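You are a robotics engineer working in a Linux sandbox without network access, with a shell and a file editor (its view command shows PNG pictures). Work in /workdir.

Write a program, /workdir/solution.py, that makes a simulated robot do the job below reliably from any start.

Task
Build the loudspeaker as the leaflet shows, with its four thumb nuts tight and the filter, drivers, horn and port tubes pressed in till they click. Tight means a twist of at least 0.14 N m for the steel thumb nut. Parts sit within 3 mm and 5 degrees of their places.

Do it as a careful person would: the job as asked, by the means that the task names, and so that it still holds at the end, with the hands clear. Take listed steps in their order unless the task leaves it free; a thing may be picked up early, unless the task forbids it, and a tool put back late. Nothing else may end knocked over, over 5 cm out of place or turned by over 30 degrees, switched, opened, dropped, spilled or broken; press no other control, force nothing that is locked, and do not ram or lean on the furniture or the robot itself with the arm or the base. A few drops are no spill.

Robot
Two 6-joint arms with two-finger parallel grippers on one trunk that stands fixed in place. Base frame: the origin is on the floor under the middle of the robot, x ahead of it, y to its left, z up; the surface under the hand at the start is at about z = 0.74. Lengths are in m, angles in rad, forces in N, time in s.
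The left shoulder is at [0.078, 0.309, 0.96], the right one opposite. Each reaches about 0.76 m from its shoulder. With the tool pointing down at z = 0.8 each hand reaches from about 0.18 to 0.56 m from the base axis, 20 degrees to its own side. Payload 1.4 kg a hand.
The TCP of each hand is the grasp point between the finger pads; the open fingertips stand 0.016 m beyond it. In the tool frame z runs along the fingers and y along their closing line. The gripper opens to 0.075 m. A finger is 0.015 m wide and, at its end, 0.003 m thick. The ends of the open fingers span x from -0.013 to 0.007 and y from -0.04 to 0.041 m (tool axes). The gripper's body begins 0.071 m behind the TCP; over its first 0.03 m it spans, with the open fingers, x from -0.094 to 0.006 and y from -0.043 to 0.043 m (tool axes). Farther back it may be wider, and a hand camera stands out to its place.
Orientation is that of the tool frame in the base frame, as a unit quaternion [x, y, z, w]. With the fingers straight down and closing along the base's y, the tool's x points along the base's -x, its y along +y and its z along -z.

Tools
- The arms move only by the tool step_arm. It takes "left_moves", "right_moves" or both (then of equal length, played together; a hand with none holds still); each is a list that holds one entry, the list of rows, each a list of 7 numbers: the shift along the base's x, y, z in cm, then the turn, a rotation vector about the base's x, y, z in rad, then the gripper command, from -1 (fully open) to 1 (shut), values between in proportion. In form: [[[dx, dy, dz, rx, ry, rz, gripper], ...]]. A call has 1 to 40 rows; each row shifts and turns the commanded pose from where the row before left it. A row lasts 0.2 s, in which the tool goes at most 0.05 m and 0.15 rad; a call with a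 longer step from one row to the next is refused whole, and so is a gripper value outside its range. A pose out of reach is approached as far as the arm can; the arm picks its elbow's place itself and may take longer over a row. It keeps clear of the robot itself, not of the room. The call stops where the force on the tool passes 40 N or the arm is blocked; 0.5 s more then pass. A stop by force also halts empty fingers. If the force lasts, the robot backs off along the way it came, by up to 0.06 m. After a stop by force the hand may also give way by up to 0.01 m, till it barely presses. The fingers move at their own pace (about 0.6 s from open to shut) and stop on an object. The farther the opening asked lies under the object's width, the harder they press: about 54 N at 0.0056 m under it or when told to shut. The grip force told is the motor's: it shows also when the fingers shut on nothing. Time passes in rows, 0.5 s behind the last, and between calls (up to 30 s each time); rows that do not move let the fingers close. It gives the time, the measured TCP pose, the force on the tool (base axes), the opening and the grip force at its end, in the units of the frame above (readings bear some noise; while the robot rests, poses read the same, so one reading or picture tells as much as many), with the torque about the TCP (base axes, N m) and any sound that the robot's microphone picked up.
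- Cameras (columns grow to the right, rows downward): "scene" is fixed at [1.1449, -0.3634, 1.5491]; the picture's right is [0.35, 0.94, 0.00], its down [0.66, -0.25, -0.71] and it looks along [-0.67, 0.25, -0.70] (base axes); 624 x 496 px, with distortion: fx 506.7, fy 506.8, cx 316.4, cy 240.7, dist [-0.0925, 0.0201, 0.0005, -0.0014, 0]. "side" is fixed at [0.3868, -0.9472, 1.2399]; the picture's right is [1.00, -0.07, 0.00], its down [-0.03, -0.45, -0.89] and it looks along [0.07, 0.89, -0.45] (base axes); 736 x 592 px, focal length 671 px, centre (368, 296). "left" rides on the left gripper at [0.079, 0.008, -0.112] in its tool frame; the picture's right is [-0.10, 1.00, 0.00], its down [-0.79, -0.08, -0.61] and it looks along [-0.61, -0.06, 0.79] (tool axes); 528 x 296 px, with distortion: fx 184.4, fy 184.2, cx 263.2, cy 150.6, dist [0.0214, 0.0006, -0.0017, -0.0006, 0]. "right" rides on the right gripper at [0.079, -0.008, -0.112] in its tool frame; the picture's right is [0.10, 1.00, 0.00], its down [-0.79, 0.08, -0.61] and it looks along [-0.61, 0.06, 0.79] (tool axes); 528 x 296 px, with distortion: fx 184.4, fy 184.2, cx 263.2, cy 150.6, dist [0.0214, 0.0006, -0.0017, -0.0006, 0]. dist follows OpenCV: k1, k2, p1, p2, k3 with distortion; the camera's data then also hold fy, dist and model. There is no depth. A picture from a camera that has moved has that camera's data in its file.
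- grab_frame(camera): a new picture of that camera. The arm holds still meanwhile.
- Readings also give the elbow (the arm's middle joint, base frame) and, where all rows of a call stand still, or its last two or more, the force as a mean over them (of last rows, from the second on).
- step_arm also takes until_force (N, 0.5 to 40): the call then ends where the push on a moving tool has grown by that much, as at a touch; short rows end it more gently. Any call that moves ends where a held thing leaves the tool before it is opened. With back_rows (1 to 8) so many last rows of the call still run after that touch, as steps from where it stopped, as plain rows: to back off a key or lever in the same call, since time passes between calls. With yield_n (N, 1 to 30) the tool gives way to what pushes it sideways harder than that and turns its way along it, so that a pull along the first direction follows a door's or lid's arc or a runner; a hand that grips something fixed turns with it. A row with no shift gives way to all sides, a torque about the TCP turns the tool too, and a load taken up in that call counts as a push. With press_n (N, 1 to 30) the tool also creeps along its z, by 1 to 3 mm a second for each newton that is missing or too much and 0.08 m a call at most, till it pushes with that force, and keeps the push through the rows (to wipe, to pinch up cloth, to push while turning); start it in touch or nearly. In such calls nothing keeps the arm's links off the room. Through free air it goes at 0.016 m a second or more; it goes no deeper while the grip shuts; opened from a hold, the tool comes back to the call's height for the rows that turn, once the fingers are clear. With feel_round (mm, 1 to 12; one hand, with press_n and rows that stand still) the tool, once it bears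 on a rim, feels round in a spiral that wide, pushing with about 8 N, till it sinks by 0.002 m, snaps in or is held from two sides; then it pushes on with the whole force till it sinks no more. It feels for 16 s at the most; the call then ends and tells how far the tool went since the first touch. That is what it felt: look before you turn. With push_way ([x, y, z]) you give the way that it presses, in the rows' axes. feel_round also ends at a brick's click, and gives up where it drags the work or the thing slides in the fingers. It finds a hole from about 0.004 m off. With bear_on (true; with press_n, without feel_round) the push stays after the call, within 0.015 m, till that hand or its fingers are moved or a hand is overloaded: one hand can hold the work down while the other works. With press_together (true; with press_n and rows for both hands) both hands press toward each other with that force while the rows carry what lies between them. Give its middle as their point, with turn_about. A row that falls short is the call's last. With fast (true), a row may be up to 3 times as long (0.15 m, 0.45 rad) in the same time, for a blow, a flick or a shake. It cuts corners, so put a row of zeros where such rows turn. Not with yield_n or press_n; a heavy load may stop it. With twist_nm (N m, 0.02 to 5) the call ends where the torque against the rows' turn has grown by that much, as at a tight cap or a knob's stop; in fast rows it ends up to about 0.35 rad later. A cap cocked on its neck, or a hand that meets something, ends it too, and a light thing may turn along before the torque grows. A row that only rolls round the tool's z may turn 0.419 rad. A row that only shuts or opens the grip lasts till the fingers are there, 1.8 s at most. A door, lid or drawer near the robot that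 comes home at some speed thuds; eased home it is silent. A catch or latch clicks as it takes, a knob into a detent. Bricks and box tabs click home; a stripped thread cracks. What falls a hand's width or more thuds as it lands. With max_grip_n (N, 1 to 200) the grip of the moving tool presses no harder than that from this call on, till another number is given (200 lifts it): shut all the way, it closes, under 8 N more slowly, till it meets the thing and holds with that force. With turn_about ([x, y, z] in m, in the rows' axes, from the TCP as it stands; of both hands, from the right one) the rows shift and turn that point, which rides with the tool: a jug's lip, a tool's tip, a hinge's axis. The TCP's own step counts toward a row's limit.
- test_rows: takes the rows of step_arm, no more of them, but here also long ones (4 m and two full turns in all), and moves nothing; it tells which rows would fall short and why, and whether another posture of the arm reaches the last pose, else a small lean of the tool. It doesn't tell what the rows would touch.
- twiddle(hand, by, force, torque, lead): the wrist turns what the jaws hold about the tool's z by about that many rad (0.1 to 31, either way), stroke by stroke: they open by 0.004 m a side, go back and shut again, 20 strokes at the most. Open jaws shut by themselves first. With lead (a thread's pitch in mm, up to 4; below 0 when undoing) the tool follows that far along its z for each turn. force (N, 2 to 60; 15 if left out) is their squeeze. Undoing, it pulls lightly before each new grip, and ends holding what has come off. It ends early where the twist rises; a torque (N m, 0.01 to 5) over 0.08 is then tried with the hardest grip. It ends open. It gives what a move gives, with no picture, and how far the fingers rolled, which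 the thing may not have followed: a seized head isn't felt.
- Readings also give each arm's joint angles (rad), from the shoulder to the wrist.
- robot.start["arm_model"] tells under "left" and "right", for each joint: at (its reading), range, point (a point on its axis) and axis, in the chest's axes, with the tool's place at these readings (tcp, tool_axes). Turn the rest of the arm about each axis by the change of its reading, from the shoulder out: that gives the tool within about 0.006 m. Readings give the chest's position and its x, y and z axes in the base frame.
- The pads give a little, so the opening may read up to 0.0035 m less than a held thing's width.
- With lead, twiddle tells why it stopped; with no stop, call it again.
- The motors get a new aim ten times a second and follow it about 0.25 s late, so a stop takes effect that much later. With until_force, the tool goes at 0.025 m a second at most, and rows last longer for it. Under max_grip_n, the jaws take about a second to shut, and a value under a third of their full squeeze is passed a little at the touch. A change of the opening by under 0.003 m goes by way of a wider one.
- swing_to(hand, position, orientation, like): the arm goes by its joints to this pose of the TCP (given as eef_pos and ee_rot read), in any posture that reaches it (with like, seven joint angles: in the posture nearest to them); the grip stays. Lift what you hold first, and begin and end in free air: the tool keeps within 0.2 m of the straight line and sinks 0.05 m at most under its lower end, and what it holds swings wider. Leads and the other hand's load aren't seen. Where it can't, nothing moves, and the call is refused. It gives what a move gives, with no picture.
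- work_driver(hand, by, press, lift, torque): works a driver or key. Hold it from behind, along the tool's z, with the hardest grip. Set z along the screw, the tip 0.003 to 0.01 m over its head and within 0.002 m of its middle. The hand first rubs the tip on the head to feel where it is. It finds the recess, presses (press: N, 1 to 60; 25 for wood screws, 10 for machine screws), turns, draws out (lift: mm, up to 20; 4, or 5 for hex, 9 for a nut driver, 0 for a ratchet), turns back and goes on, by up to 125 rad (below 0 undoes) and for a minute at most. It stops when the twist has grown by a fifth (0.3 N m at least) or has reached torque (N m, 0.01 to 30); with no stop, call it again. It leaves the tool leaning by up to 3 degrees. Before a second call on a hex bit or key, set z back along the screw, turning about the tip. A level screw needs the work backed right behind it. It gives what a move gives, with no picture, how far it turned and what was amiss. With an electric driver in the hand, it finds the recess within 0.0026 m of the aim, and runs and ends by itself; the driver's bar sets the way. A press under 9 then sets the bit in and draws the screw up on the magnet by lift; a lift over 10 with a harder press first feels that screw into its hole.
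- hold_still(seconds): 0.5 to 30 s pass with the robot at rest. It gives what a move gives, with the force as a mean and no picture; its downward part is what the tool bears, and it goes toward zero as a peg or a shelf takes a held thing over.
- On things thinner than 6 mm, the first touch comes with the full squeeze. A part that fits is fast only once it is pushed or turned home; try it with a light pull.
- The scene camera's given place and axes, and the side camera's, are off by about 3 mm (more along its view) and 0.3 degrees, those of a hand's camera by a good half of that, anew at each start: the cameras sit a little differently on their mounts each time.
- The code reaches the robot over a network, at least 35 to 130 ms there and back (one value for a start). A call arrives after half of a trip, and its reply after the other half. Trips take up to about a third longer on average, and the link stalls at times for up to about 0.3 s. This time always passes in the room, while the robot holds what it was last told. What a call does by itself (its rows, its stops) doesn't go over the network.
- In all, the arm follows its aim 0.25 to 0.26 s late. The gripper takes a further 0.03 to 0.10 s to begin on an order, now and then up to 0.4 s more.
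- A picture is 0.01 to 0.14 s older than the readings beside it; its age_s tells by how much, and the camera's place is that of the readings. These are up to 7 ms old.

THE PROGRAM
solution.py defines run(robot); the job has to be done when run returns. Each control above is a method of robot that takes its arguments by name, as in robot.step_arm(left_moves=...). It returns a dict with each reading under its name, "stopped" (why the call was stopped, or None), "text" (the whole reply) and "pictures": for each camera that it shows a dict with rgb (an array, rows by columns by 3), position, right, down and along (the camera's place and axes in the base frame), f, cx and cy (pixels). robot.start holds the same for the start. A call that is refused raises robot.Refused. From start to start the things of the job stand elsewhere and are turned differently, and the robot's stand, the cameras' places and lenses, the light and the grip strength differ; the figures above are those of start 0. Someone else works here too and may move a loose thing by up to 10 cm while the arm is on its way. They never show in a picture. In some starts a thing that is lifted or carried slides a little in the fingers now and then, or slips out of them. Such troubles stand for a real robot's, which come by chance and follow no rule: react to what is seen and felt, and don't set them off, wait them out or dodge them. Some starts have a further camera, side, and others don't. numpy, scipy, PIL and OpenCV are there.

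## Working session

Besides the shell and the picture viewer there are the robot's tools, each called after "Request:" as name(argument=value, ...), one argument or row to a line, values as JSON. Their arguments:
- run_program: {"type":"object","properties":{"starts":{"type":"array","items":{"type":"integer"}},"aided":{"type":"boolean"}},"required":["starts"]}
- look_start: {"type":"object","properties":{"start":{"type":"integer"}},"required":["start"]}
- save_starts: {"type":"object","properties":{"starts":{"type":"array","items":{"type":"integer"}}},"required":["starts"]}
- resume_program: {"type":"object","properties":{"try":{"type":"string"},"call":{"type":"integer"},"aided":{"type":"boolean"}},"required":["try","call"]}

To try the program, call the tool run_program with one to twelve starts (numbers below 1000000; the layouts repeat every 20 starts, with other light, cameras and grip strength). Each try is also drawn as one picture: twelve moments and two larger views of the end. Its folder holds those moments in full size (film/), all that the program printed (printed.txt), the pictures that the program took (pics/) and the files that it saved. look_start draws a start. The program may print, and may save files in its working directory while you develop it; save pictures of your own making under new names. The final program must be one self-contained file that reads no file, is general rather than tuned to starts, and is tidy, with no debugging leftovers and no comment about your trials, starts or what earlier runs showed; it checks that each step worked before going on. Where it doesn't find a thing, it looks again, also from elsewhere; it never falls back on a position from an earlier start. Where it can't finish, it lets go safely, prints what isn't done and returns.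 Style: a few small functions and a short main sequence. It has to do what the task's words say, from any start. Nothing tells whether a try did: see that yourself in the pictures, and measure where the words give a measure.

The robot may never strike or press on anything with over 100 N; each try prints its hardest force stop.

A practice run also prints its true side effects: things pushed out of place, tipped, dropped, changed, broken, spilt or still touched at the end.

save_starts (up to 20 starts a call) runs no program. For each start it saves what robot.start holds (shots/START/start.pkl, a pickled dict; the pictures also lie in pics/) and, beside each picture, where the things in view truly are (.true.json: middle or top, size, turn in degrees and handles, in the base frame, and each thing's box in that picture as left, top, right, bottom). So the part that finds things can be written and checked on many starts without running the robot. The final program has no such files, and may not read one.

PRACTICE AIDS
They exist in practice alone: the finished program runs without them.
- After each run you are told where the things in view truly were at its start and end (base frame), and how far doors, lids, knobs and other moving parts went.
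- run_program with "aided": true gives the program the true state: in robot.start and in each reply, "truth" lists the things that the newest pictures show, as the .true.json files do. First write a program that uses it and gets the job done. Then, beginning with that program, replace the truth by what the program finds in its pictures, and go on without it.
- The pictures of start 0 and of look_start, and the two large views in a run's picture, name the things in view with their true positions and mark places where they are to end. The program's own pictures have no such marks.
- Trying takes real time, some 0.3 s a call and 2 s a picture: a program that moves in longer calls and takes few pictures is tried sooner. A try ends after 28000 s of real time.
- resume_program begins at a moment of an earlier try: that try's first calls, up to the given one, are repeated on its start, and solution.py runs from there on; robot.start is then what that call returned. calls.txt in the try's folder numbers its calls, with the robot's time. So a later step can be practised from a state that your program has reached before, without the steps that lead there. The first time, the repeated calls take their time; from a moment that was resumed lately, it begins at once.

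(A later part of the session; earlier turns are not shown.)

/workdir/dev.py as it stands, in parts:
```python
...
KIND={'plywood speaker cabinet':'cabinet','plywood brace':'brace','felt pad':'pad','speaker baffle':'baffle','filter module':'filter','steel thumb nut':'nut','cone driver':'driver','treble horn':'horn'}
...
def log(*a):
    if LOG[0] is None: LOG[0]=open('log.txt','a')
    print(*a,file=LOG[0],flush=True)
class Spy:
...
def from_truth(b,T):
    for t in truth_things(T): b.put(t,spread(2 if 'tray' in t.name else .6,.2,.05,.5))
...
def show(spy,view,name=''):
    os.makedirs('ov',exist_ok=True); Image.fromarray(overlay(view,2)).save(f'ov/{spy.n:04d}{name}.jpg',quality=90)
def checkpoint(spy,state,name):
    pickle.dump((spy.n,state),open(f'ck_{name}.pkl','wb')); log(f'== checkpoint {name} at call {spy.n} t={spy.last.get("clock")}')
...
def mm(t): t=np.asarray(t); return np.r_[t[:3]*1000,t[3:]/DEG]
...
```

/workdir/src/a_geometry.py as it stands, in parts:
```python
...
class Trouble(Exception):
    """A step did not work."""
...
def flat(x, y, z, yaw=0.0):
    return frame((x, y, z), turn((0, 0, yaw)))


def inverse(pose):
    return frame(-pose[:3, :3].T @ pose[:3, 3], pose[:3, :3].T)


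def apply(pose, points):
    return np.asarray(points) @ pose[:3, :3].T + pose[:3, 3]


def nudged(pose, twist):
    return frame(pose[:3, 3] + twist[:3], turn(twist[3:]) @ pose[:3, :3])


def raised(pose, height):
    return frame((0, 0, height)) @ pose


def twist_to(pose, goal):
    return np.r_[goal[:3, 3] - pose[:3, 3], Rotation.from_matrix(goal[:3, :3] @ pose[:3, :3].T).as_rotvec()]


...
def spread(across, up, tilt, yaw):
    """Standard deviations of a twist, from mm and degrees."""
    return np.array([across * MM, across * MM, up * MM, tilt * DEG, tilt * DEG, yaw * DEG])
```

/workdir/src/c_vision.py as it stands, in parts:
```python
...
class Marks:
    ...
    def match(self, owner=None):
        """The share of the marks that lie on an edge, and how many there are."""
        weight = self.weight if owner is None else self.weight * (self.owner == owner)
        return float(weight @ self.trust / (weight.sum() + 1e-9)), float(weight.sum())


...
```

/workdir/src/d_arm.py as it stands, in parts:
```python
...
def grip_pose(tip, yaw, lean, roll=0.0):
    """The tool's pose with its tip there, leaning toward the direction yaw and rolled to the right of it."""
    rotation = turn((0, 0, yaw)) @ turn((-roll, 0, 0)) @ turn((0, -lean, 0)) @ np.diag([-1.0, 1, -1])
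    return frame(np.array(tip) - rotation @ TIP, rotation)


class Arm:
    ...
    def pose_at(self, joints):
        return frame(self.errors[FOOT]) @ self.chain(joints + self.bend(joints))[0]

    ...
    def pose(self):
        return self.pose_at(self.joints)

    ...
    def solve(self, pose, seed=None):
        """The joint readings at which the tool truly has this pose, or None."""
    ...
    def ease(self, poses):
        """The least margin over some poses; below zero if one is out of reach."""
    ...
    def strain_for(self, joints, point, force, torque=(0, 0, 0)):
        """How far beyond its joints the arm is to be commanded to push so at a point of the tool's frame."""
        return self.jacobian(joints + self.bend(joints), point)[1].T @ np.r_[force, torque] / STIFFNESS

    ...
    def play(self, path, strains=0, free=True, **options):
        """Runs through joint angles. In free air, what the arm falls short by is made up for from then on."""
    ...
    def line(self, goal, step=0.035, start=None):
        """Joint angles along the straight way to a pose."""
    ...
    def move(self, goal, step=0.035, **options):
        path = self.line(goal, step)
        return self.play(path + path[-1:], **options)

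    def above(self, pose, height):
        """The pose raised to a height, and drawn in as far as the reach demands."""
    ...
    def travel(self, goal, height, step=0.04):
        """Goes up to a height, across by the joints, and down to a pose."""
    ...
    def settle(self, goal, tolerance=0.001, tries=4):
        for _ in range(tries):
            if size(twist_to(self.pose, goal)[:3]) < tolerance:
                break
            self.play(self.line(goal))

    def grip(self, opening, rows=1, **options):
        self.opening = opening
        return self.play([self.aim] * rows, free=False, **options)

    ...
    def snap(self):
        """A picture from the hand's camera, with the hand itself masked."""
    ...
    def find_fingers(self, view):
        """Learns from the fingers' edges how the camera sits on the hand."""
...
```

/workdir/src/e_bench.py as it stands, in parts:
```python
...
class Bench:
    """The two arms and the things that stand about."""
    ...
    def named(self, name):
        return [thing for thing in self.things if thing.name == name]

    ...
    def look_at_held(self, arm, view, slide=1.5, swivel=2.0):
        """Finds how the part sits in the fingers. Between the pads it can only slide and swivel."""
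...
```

View /workdir/v/a.png

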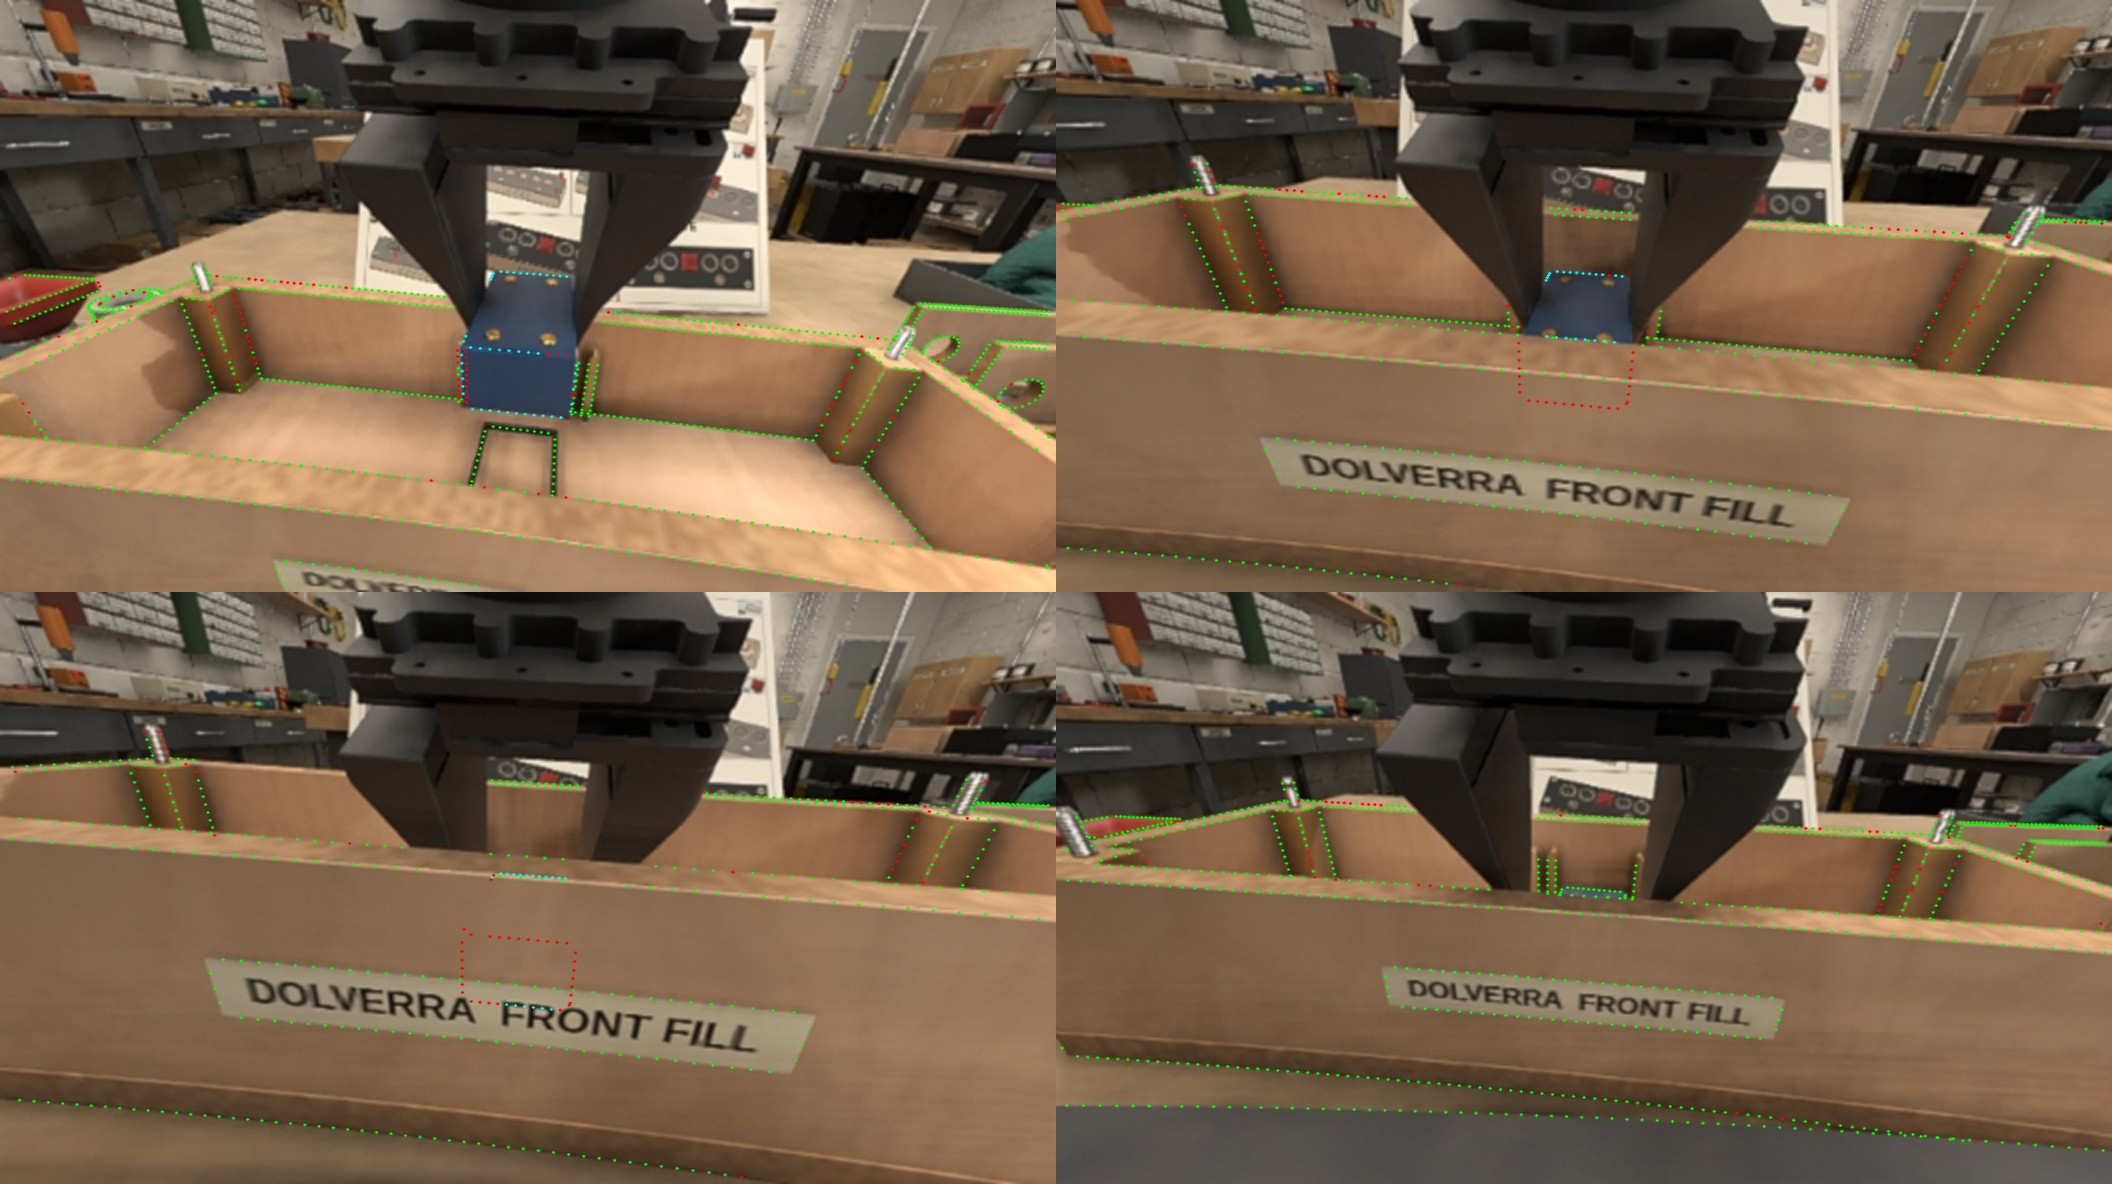

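```bash
cd /workdir && cat > exp.py <<'EOF'
from dev import *
def look(b,a,tag='',held=True):
    v=b.look(a); s=''
    if a.held and held: old=a.hold; m=b.look_at_held(a,v); s=f'held {m:.2f} {mm(twist_to(old,a.hold))}'
    log(f'#{a.robot.n} look {tag}', '%.2f %.0f'%v.marks.match() if v.match else '', mm(v.marks.moved[:6]) if v.match else '',s); show(a.robot,v,tag); return v
def rel(a,goal,tag=''):
    log(f'#{a.robot.n} {tag} err',mm(twist_to(goal,a.pose)),'w %.1f'%(a.width*1e3),'F',a.force,'M',a.moment*10)
def prel(a,seat,tag=''):
    e=twist_to(seat,a.pose@a.hold); R=seat[:3,:3]
    log(f'#{a.robot.n} {tag} part',mm(np.r_[e[:3]@R,e[3:]@R]),'w %.1f'%(a.width*1e3),'F',a.force,'M',a.moment*10); return e
def survey(b,a):
    k=1 if a.side=='left' else -1
    for p,y,l in (((.42,.2*k,.93),-k*25,10),((.45,.33*k,.9),k*10,15),((.42,.1*k,.9),-k*60,10)):
        a.travel(grip_pose(p,y*DEG,l*DEG),.93); v=a.snap(); a.find_fingers(v); b.look(a,v); log('survey',v.marks.match(),mm(v.marks.moved[:6]))
def pick(b,a,t,G,opening,hover=.035,height=.88,lift=.04,**kw):
    a.opening=opening
    a.travel(a.above(t.pose@G,(t.pose@G)[2,3]+hover),height); look(b,a,'hover')
    a.move(raised(t.pose@G,.0),.012); look(b,a,'at'); rel(a,t.pose@G,'arrive'); a.settle(t.pose@G,.0015,2); rel(a,t.pose@G,'settled')
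    before=inverse(a.pose)@t.pose; a.grip(0,**kw); rel(a,t.pose@G,'shut')
    ideal=inverse(G); a.hold=nudged(ideal,twist_to(ideal,before)*[1,0,1,0,1,0]); a.held=t; b.things.remove(t)
    if lift: a.move(a.above(a.pose,a.pose[2,3]+lift),.012); look(b,a,'lifted'); log('hold vs ideal',mm(twist_to(ideal,a.hold)),a.width)
def begin(robot,arms=('right',)):
    spy=Spy(robot); b=Bench(spy); from_truth(b,robot.start['truth'])
    for h in arms: survey(b,getattr(b,h))
    return spy,b
def true(spy,name): log('TRUE',name,[(t['centre'],t['yaw'],t['tilt']) for t in spy.truth if KIND.get(t['name'])==name])
def release(b,a,opening,up=.05):
    t=a.held; t.pose=a.pose@a.hold; a.grip(opening); a.held=None; b.put(t,spread(2,2,2,2)); a.move(a.above(a.pose,a.pose[2,3]+up),.015)
def lean_on(a,parts,force,point=(0,0,0),**kw):
    """parts: poses of the held part; force down in N"""
    path,q=[],a.aim
    for p in parts:
        q=a.solve(p@inverse(a.hold),q)
        if q is None: raise Trouble('reach')
        path.append(q)
    F=np.broadcast_to(force,len(path))
    return a.play(path,[a.strain_for(q,apply(a.hold,point),(0,0,-f)) for q,f in zip(path,F)],free=False,**kw)
def wiggle(a,seat,rim,inside,force=1.5,radii=(2,3,4,5,6,7,8),yaw=0,aspect=(1,1)):
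    top=raised(seat,rim)
    lean_on(a,[raised(top,.002),top,top,top],[0,0,force/2,force]); e=prel(a,seat,'touch')
    for r in radii:
        if e[2]<inside: return True
        ang=np.arange(1,9)*np.pi/4
        lean_on(a,[top@flat(r*MM*np.cos(t)*aspect[0],r*MM*np.sin(t)*aspect[1],0,yaw*r*np.sin(2*t+r)) for t in ang],force); e=prel(a,seat,f'wig {r}')
    return e[2]<inside
def press(a,seat,forces,point=(0,0,0)):
    last=1.5
    for f in forces:
        r=lean_on(a,[seat]*3,[(last+f)/2,f,f],point); last=f; prel(a,seat,f'press {f}')
        if 'click' in r['text']: break
    lean_on(a,[seat]*3,[last/2,0,0],point); prel(a,seat,'eased')
def best(a,cands,places,need=.04):
    for G in cands:
        if a.ease([p@G for p in places])>need: return G
    raise Trouble('no grip')
EOF
cat > solution.py <<'EOF'
import sys,os; sys.path.insert(0,'/workdir')
from exp import *
def filt(spy,b):
    a=b.right; t=b.named('filter')[0]; cab=b.named('cabinet')[0]; G=grip_pose((-.002,0,.010),0,26*DEG)
    pick(b,a,t,G,.06)
    at=lambda h: cab.pose@flat(0,0,.012+h)
    a.travel(at(.075)@inverse(a.hold),.88); look(b,a)
    a.move(at(.011)@inverse(a.hold),.015); look(b,a,held=False); prel(a,at(0),'over'); a.move(at(.009)@inverse(a.hold)); prel(a,at(0),'over')
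    checkpoint(spy,b,'over')
    wiggle(a,at(0),.005,.003); look(b,a,held=False); true(spy,'filter'); prel(a,at(0))
    press(a,at(0),(4,7,10,14,18,23,28))
    release(b,a,.044,.11); look(b,a,'done'); log(mm(twist_to(at(0),t.pose))); true(spy,'filter'); true(spy,'cabinet')
def brace(spy,b,force,order):
    a=b.right; cab=b.named('cabinet')[0]
    for t,y in list(zip(sorted(b.named('brace'),key=lambda t:t.pose[0,3]),(.032,-.032)))[::order]:
        for roll in range(0,40,1):
            G=grip_pose((0,.0,.055),-90*DEG,28*DEG,-roll*DEG)
            if a.ease([t.pose@G,raised(t.pose@G,.008)])>.02: break
        log('roll',roll)
        pick(b,a,t,G,.03,lift=0,max_grip_n=force)
        P=a.pose_at(a.aim)
        for h in (.006,.012,.018,.024,.03):
            a.play(a.line(a.above(P,P[2,3]+h))*2,free=False); rel(a,P,f'up {h}')
        a.move(a.above(P,P[2,3]+.05),.01); a.grip(0,max_grip_n=200); rel(a,P,'lifted')
        a.hold=inverse(grip_pose((0,.0,.055),-90*DEG,28*DEG)); v=a.snap(); log(b.look_at_held(a,v,3,5)); show(spy,v); true(spy,'brace')
        at=lambda h: cab.pose@flat(0,y,.012+h,90*DEG)
        a.travel(a.above(at(.08)@inverse(a.hold),0),.91); look(b,a); prel(a,at(0),'over')
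        a.move(a.above(at(.071)@inverse(a.hold),0)); look(b,a); prel(a,at(0),'over')
        checkpoint(spy,b,'over%d'%(y*1e3))
        wiggle(a,at(0),.066,.063,1.2)
        for h in (.056,.052,.048,.04,.025,.01,0,-.004): lean_on(a,[at(h)]*3,.5); prel(a,at(0),f'down {h}')
        release(b,a,.014,.06); look(b,a,'done'); log(mm(twist_to(at(0),t.pose))); true(spy,'brace'); true(spy,'cabinet')
def pads(spy,b):
    a=b.right; cab=b.named('cabinet')[0]
    for t,y in zip(sorted(b.named('pad'),key=lambda t:t.pose[0,3]),(.106,-.106)):
        at=lambda h: cab.pose@flat(0,y,.012+h)
        C=[grip_pose((0,o*MM,.008),90*DEG,l*DEG,r*DEG) for o,l,r in ((0,15,0),(0,25,0),(-10,30,0),(-20,33,0),(-25,35,3),(-30,38,5),(-35,40,7))]
        k=[i for i,G in enumerate(C) if a.ease([at(0)@G,at(.08)@G])>.02][0]; G=C[k]; log('cand',k)
        for flip in (0,np.pi):
            if a.ease([t.pose@flat(0,0,0,flip)@G])>.02: t.pose=t.pose@flat(0,0,0,flip); break
        else: log('no pad grip'); continue
        pick(b,a,t,G,.07,max_grip_n=20)
        a.travel(at(.08)@inverse(a.hold),.88); look(b,a); prel(a,at(0),'over')
        a.move(at(.012)@inverse(a.hold),.012); look(b,a); prel(a,at(0),'low')
        a.move(at(.001)@inverse(a.hold),.012); prel(a,at(0),'low')
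        release(b,a,.056,.1); look(b,a,'done'); log(mm(twist_to(at(0),t.pose))); true(spy,'pad'); true(spy,'cabinet')
def baffle(spy,b):
    a=b.right; cab=b.named('cabinet')[0]; t=b.named('baffle')[0]
    at=lambda h: cab.pose@flat(0,0,.078+h)
    G=grip_pose((-.0347,0,-.004),90*DEG,20*DEG)
    pick(b,a,t,G,.073,lift=.03); true(spy,'baffle')
    a.travel(at(.035)@inverse(a.hold),(at(.035)@inverse(a.hold))[2,3],.02); look(b,a); prel(a,at(0),'over'); true(spy,'baffle')
    a.move(at(.023)@inverse(a.hold)); look(b,a); prel(a,at(0),'over'); a.move(at(.021)@inverse(a.hold));prel(a,at(0),'over'); true(spy,'baffle')
    checkpoint(spy,b,'over')
    wiggle(a,at(0),.017,.012,1.5,yaw=.0015); look(b,a); true(spy,'baffle')
    for h in (.012,.006,0,-.003): lean_on(a,[at(h)]*3,.5); prel(a,at(0),f'down {h}')
    release(b,a,.07,.06); look(b,a,'done'); log(mm(twist_to(at(0),t.pose))); true(spy,'baffle'); true(spy,'cabinet')
    checkpoint(spy,b,'on')
def run(robot):
    n=int(os.getcwd().split('start')[-1]); spy,b=begin(robot)
    try:
        if n in (0,1): filt(spy,b)
        if n==2: brace(spy,b,10,1)
        if n==3: brace(spy,b,10,-1)
        if n==4: pads(spy,b)
        if n in (5,6): baffle(spy,b)
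    except Exception: log(traceback.format_exc())
EOF
```

```text
(no output)
```

Request:
run_program(
  starts=[0,1,2,3,4,5,6],
  aided=true,
)

```text
start 0: the program ran to its end; ended at 43 s after 33 calls; force stops 0; side effects: none; picture: runs/007_start0/film.png
truly, at the start (base frame, m): plywood speaker cabinet middle [0.557, -0.08, 0.787], turned -94.0 degrees; plywood brace middle [0.623, -0.405, 0.78], turned -90.0 degrees; felt pad middle [0.563, -0.368, 0.758], turned -90.0 degrees; plywood brace middle [0.67, -0.405, 0.78], turned -90.0 degrees; felt pad middle [0.487, -0.368, 0.758], turned -90.0 degrees; speaker baffle middle [0.396, -0.081, 0.768], turned -91.0 degrees; filter module middle [0.525, -0.469, 0.761], turned -90.0 degrees; steel thumb nut middle [0.419, -0.333, 0.754], turned -90.0 degrees; steel thumb nut middle [0.419, -0.381, 0.754], turned -90.0 degrees; steel thumb nut middle [0.419, -0.429, 0.754], turned -90.0 degrees; steel thumb nut middle [0.419, -0.477, 0.754], turned -90.0 degrees; cone driver middle [0.45, 0.205, 0.77], turned -90.0 degrees; cone driver middle [0.45, 0.295, 0.77], turned -90.0 degrees; cone driver middle [0.545, 0.205, 0.77], turned -90.0 degrees; cone driver middle [0.545, 0.295, 0.77], turned -90.0 degrees; treble horn middle [0.645, 0.25, 0.77], turned -90.0 degrees
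truly, at the end (base frame, m): plywood speaker cabinet middle [0.557, -0.08, 0.787], turned -94.0 degrees; plywood brace middle [0.623, -0.405, 0.78], turned -90.0 degrees; felt pad middle [0.563, -0.368, 0.758], turned -90.0 degrees; plywood brace middle [0.67, -0.405, 0.78], turned -90.0 degrees; felt pad middle [0.487, -0.368, 0.758], turned -90.0 degrees; speaker baffle middle [0.396, -0.081, 0.768], turned -91.0 degrees; filter module middle [0.557, -0.08, 0.765], turned -94.0 degrees; steel thumb nut middle [0.419, -0.333, 0.754], turned -90.0 degrees; steel thumb nut middle [0.419, -0.381, 0.754], turned -90.0 degrees; steel thumb nut middle [0.419, -0.429, 0.754], turned -90.0 degrees; steel thumb nut middle [0.419, -0.477, 0.754], turned -90.0 degrees; cone driver middle [0.45, 0.205, 0.77], turned -90.0 degrees; cone driver middle [0.45, 0.295, 0.77], turned -90.0 degrees; cone driver middle [0.545, 0.205, 0.77], turned -90.0 degrees; cone driver middle [0.545, 0.295, 0.77], turned -90.0 degrees; treble horn middle [0.645, 0.25, 0.77], turned -90.0 degrees

start 1: the program ran to its end; ended at 55 s after 39 calls; force stops 0; side effects: none; picture: runs/007_start1/film.png
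truly, at the start (base frame, m): plywood speaker cabinet middle [0.545, -0.083, 0.787], turned -90.0 degrees; plywood brace middle [0.623, -0.405, 0.78], turned -90.0 degrees; felt pad middle [0.563, -0.368, 0.758], turned -90.0 degrees; plywood brace middle [0.67, -0.405, 0.78], turned -90.0 degrees; felt pad middle [0.487, -0.368, 0.758], turned -90.0 degrees; speaker baffle middle [0.389, -0.074, 0.768], turned -91.0 degrees; filter module middle [0.525, -0.469, 0.761], turned -90.0 degrees; steel thumb nut middle [0.419, -0.333, 0.754], turned -90.0 degrees; steel thumb nut middle [0.419, -0.381, 0.754], turned -90.0 degrees; steel thumb nut middle [0.419, -0.429, 0.754], turned -90.0 degrees; steel thumb nut middle [0.419, -0.477, 0.754], turned -90.0 degrees; cone driver middle [0.472, 0.197, 0.77], turned -90.0 degrees; cone driver middle [0.472, 0.287, 0.77], turned -90.0 degrees; cone driver middle [0.567, 0.197, 0.77], turned -90.0 degrees; cone driver middle [0.567, 0.287, 0.77], turned -90.0 degrees; treble horn middle [0.667, 0.242, 0.77], turned -90.0 degrees
truly, at the end (base frame, m): plywood speaker cabinet middle [0.545, -0.083, 0.787], turned -90.0 degrees; plywood brace middle [0.623, -0.405, 0.78], turned -90.0 degrees; felt pad middle [0.563, -0.368, 0.758], turned -90.0 degrees; plywood brace middle [0.67, -0.405, 0.78], turned -90.0 degrees; felt pad middle [0.487, -0.368, 0.758], turned -90.0 degrees; speaker baffle middle [0.389, -0.074, 0.768], turned -91.0 degrees; filter module middle [0.545, -0.083, 0.765], turned -90.0 degrees; steel thumb nut middle [0.419, -0.333, 0.754], turned -90.0 degrees; steel thumb nut middle [0.419, -0.381, 0.754], turned -90.0 degrees; steel thumb nut middle [0.419, -0.429, 0.754], turned -90.0 degrees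; steel thumb nut middle [0.419, -0.477, 0.754], turned -90.0 degrees; cone driver middle [0.472, 0.197, 0.77], turned -90.0 degrees; cone driver middle [0.472, 0.287, 0.77], turned -90.0 degrees; cone driver middle [0.567, 0.197, 0.77], turned -90.0 degrees; cone driver middle [0.567, 0.287, 0.77], turned -90.0 degrees; treble horn middle [0.667, 0.242, 0.77], turned -90.0 degrees

start 2: the program ran to its end; ended at 104 s after 73 calls; force stops 0; side effects: none; picture: runs/007_start2/film.png
truly, at the start (base frame, m): plywood speaker cabinet middle [0.543, -0.075, 0.787], turned -94.0 degrees; plywood brace middle [0.623, -0.405, 0.78], turned -90.0 degrees; felt pad middle [0.563, -0.368, 0.758], turned -90.0 degrees; plywood brace middle [0.67, -0.405, 0.78], turned -90.0 degrees; felt pad middle [0.487, -0.368, 0.758], turned -90.0 degrees; speaker baffle middle [0.383, -0.08, 0.768], turned -90.0 degrees; filter module middle [0.525, -0.469, 0.761], turned -90.0 degrees; steel thumb nut middle [0.419, -0.333, 0.754], turned -90.0 degrees; steel thumb nut middle [0.419, -0.381, 0.754], turned -90.0 degrees; steel thumb nut middle [0.419, -0.429, 0.754], turned -90.0 degrees; steel thumb nut middle [0.419, -0.477, 0.754], turned -90.0 degrees; cone driver middle [0.45, 0.205, 0.77], turned -90.0 degrees; cone driver middle [0.45, 0.295, 0.77], turned -90.0 degrees; cone driver middle [0.545, 0.205, 0.77], turned -90.0 degrees; cone driver middle [0.545, 0.295, 0.77], turned -90.0 degrees; treble horn middle [0.645, 0.25, 0.77], turned -90.0 degrees
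truly, at the end (base frame, m): plywood speaker cabinet middle [0.543, -0.075, 0.787], turned -94.0 degrees; plywood brace middle [0.545, -0.043, 0.784], turned -4.0 degrees; felt pad middle [0.563, -0.368, 0.758], turned -90.0 degrees; plywood brace middle [0.541, -0.107, 0.784], turned -4.0 degrees; felt pad middle [0.487, -0.368, 0.758], turned -90.0 degrees; speaker baffle middle [0.383, -0.08, 0.768], turned -90.0 degrees; filter module middle [0.525, -0.469, 0.761], turned -90.0 degrees; steel thumb nut middle [0.419, -0.333, 0.754], turned -90.0 degrees; steel thumb nut middle [0.419, -0.381, 0.754], turned -90.0 degrees; steel thumb nut middle [0.419, -0.429, 0.754], turned -90.0 degrees; steel thumb nut middle [0.419, -0.477, 0.754], turned -90.0 degrees; cone driver middle [0.45, 0.205, 0.77], turned -90.0 degrees; cone driver middle [0.45, 0.295, 0.77], turned -90.0 degrees; cone driver middle [0.545, 0.205, 0.77], turned -90.0 degrees; cone driver middle [0.545, 0.295, 0.77], turned -90.0 degrees; treble horn middle [0.645, 0.25, 0.77], turned -90.0 degrees

start 3: the program ran to its end; ended at 89 s after 69 calls; force stops 0; side effects: ff brace1 is still touched; picture: runs/007_start3/film.png
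truly, at the start (base frame, m): plywood speaker cabinet middle [0.544, -0.078, 0.787], turned -93.0 degrees; plywood brace middle [0.623, -0.405, 0.78], turned -90.0 degrees; felt pad middle [0.563, -0.368, 0.758], turned -90.0 degrees; plywood brace middle [0.67, -0.405, 0.78], turned -90.0 degrees; felt pad middle [0.487, -0.368, 0.758], turned -90.0 degrees; speaker baffle middle [0.383, -0.08, 0.768], turned -90.0 degrees; filter module middle [0.525, -0.469, 0.761], turned -90.0 degrees; steel thumb nut middle [0.419, -0.333, 0.754], turned -90.0 degrees; steel thumb nut middle [0.419, -0.381, 0.754], turned -90.0 degrees; steel thumb nut middle [0.419, -0.429, 0.754], turned -90.0 degrees; steel thumb nut middle [0.419, -0.477, 0.754], turned -90.0 degrees; cone driver middle [0.447, 0.199, 0.77], turned -89.0 degrees; cone driver middle [0.446, 0.289, 0.77], turned -89.0 degrees; cone driver middle [0.542, 0.2, 0.77], turned -89.0 degrees; cone driver middle [0.541, 0.29, 0.77], turned -89.0 degrees; treble horn middle [0.642, 0.246, 0.77], turned -89.0 degrees
truly, at the end (base frame, m): plywood speaker cabinet middle [0.544, -0.078, 0.787], turned -93.0 degrees; plywood brace middle [0.547, -0.04, 0.832], turned -4.0 degrees; felt pad middle [0.563, -0.368, 0.758], turned -90.0 degrees; plywood brace middle [0.544, -0.082, 0.803], turned -3.0 degrees; felt pad middle [0.487, -0.368, 0.758], turned -90.0 degrees; speaker baffle middle [0.383, -0.08, 0.768], turned -90.0 degrees; filter module middle [0.525, -0.469, 0.761], turned -90.0 degrees; steel thumb nut middle [0.419, -0.333, 0.754], turned -90.0 degrees; steel thumb nut middle [0.419, -0.381, 0.754], turned -90.0 degrees; steel thumb nut middle [0.419, -0.429, 0.754], turned -90.0 degrees; steel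 thumb nut middle [0.419, -0.477, 0.754], turned -90.0 degrees; cone driver middle [0.447, 0.199, 0.77], turned -89.0 degrees; cone driver middle [0.446, 0.289, 0.77], turned -89.0 degrees; cone driver middle [0.542, 0.2, 0.77], turned -89.0 degrees; cone driver middle [0.541, 0.29, 0.77], turned -89.0 degrees; treble horn middle [0.642, 0.246, 0.77], turned -89.0 degrees

start 4: the program ran to its end; ended at 78 s after 41 calls; force stops 0; side effects: none; picture: runs/007_start4/film.png
truly, at the start (base frame, m): plywood speaker cabinet middle [0.559, -0.07, 0.787], turned -85.0 degrees; plywood brace middle [0.623, -0.405, 0.78], turned -90.0 degrees; felt pad middle [0.563, -0.368, 0.758], turned -90.0 degrees; plywood brace middle [0.67, -0.405, 0.78], turned -90.0 degrees; felt pad middle [0.487, -0.368, 0.758], turned -90.0 degrees; speaker baffle middle [0.384, -0.089, 0.768], turned -89.0 degrees; filter module middle [0.525, -0.469, 0.761], turned -90.0 degrees; steel thumb nut middle [0.419, -0.333, 0.754], turned -90.0 degrees; steel thumb nut middle [0.419, -0.381, 0.754], turned -90.0 degrees; steel thumb nut middle [0.419, -0.429, 0.754], turned -90.0 degrees; steel thumb nut middle [0.419, -0.477, 0.754], turned -90.0 degrees; cone driver middle [0.45, 0.205, 0.77], turned -90.0 degrees; cone driver middle [0.45, 0.295, 0.77], turned -90.0 degrees; cone driver middle [0.545, 0.205, 0.77], turned -90.0 degrees; cone driver middle [0.545, 0.295, 0.77], turned -90.0 degrees; treble horn middle [0.645, 0.25, 0.77], turned -90.0 degrees
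truly, at the end (base frame, m): plywood speaker cabinet middle [0.557, -0.075, 0.787], turned -86.0 degrees; plywood brace middle [0.623, -0.405, 0.78], turned -90.0 degrees; felt pad middle [0.568, -0.212, 0.762], turned -86.0 degrees; plywood brace middle [0.67, -0.405, 0.78], turned -90.0 degrees; felt pad middle [0.554, 0.023, 0.762], turned 96.0 degrees; speaker baffle middle [0.384, -0.089, 0.768], turned -89.0 degrees; filter module middle [0.525, -0.469, 0.761], turned -90.0 degrees; steel thumb nut middle [0.419, -0.333, 0.754], turned -90.0 degrees; steel thumb nut middle [0.419, -0.381, 0.754], turned -90.0 degrees; steel thumb nut middle [0.419, -0.429, 0.754], turned -90.0 degrees; steel thumb nut middle [0.419, -0.477, 0.754], turned -90.0 degrees; cone driver middle [0.45, 0.205, 0.77], turned -90.0 degrees; cone driver middle [0.45, 0.295, 0.77], turned -90.0 degrees; cone driver middle [0.545, 0.205, 0.77], turned -90.0 degrees; cone driver middle [0.545, 0.295, 0.77], turned -90.0 degrees; treble horn middle [0.645, 0.251, 0.77], turned -90.0 degrees

start 5: the program ran to its end; ended at 40 s after 31 calls; force stops 0; side effects: none; picture: runs/007_start5/film.png
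truly, at the start (base frame, m): plywood speaker cabinet middle [0.543, -0.07, 0.787], turned -93.0 degrees; plywood brace middle [0.623, -0.405, 0.78], turned -90.0 degrees; felt pad middle [0.563, -0.368, 0.758], turned -90.0 degrees; plywood brace middle [0.67, -0.405, 0.78], turned -90.0 degrees; felt pad middle [0.487, -0.368, 0.758], turned -90.0 degrees; speaker baffle middle [0.379, -0.093, 0.768], turned -90.0 degrees; filter module middle [0.525, -0.469, 0.761], turned -90.0 degrees; steel thumb nut middle [0.419, -0.333, 0.754], turned -90.0 degrees; steel thumb nut middle [0.419, -0.381, 0.754], turned -90.0 degrees; steel thumb nut middle [0.419, -0.429, 0.754], turned -90.0 degrees; steel thumb nut middle [0.419, -0.477, 0.754], turned -90.0 degrees; cone driver middle [0.439, 0.2, 0.77], turned -90.0 degrees; cone driver middle [0.439, 0.29, 0.77], turned -90.0 degrees; cone driver middle [0.534, 0.201, 0.77], turned -90.0 degrees; cone driver middle [0.534, 0.291, 0.77], turned -90.0 degrees; treble horn middle [0.634, 0.246, 0.77], turned -90.0 degrees
truly, at the end (base frame, m): plywood speaker cabinet middle [0.543, -0.07, 0.787], turned -93.0 degrees; plywood brace middle [0.623, -0.405, 0.78], turned -90.0 degrees; felt pad middle [0.563, -0.368, 0.758], turned -90.0 degrees; plywood brace middle [0.67, -0.405, 0.78], turned -90.0 degrees; felt pad middle [0.487, -0.368, 0.758], turned -90.0 degrees; speaker baffle middle [0.542, -0.07, 0.822], turned -93.0 degrees; filter module middle [0.525, -0.469, 0.761], turned -90.0 degrees; steel thumb nut middle [0.419, -0.333, 0.754], turned -90.0 degrees; steel thumb nut middle [0.419, -0.381, 0.754], turned -90.0 degrees; steel thumb nut middle [0.419, -0.429, 0.754], turned -90.0 degrees; steel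 thumb nut middle [0.419, -0.477, 0.754], turned -90.0 degrees; cone driver middle [0.439, 0.2, 0.77], turned -90.0 degrees; cone driver middle [0.439, 0.29, 0.77], turned -90.0 degrees; cone driver middle [0.534, 0.201, 0.77], turned -90.0 degrees; cone driver middle [0.534, 0.291, 0.77], turned -90.0 degrees; treble horn middle [0.634, 0.246, 0.77], turned -90.0 degrees

start 6: the program ran to its end; ended at 37 s after 30 calls; force stops 0; side effects: none; picture: runs/007_start6/film.png
truly, at the start (base frame, m): plywood speaker cabinet middle [0.553, -0.068, 0.787], turned -91.0 degrees; plywood brace middle [0.623, -0.405, 0.78], turned -90.0 degrees; felt pad middle [0.563, -0.368, 0.758], turned -90.0 degrees; plywood brace middle [0.67, -0.405, 0.78], turned -90.0 degrees; felt pad middle [0.487, -0.368, 0.758], turned -90.0 degrees; speaker baffle middle [0.384, -0.078, 0.768], turned -92.0 degrees; filter module middle [0.525, -0.469, 0.761], turned -90.0 degrees; steel thumb nut middle [0.419, -0.333, 0.754], turned -90.0 degrees; steel thumb nut middle [0.419, -0.381, 0.754], turned -90.0 degrees; steel thumb nut middle [0.419, -0.429, 0.754], turned -90.0 degrees; steel thumb nut middle [0.419, -0.477, 0.754], turned -90.0 degrees; cone driver middle [0.45, 0.205, 0.77], turned -90.0 degrees; cone driver middle [0.45, 0.295, 0.77], turned -90.0 degrees; cone driver middle [0.545, 0.205, 0.77], turned -90.0 degrees; cone driver middle [0.545, 0.295, 0.77], turned -90.0 degrees; treble horn middle [0.645, 0.25, 0.77], turned -90.0 degrees
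truly, at the end (base frame, m): plywood speaker cabinet middle [0.553, -0.068, 0.787], turned -91.0 degrees; plywood brace middle [0.623, -0.405, 0.78], turned -90.0 degrees; felt pad middle [0.563, -0.368, 0.758], turned -90.0 degrees; plywood brace middle [0.67, -0.405, 0.78], turned -90.0 degrees; felt pad middle [0.487, -0.368, 0.758], turned -90.0 degrees; speaker baffle middle [0.554, -0.069, 0.822], turned -91.0 degrees; filter module middle [0.525, -0.469, 0.761], turned -90.0 degrees; steel thumb nut middle [0.419, -0.333, 0.754], turned -90.0 degrees; steel thumb nut middle [0.419, -0.381, 0.754], turned -90.0 degrees; steel thumb nut middle [0.419, -0.429, 0.754], turned -90.0 degrees; steel thumb nut middle [0.419, -0.477, 0.754], turned -90.0 degrees; cone driver middle [0.45, 0.205, 0.77], turned -90.0 degrees; cone driver middle [0.45, 0.295, 0.77], turned -90.0 degrees; cone driver middle [0.545, 0.205, 0.77], turned -90.0 degrees; cone driver middle [0.545, 0.295, 0.77], turned -90.0 degrees; treble horn middle [0.645, 0.25, 0.77], turned -90.0 degrees
```

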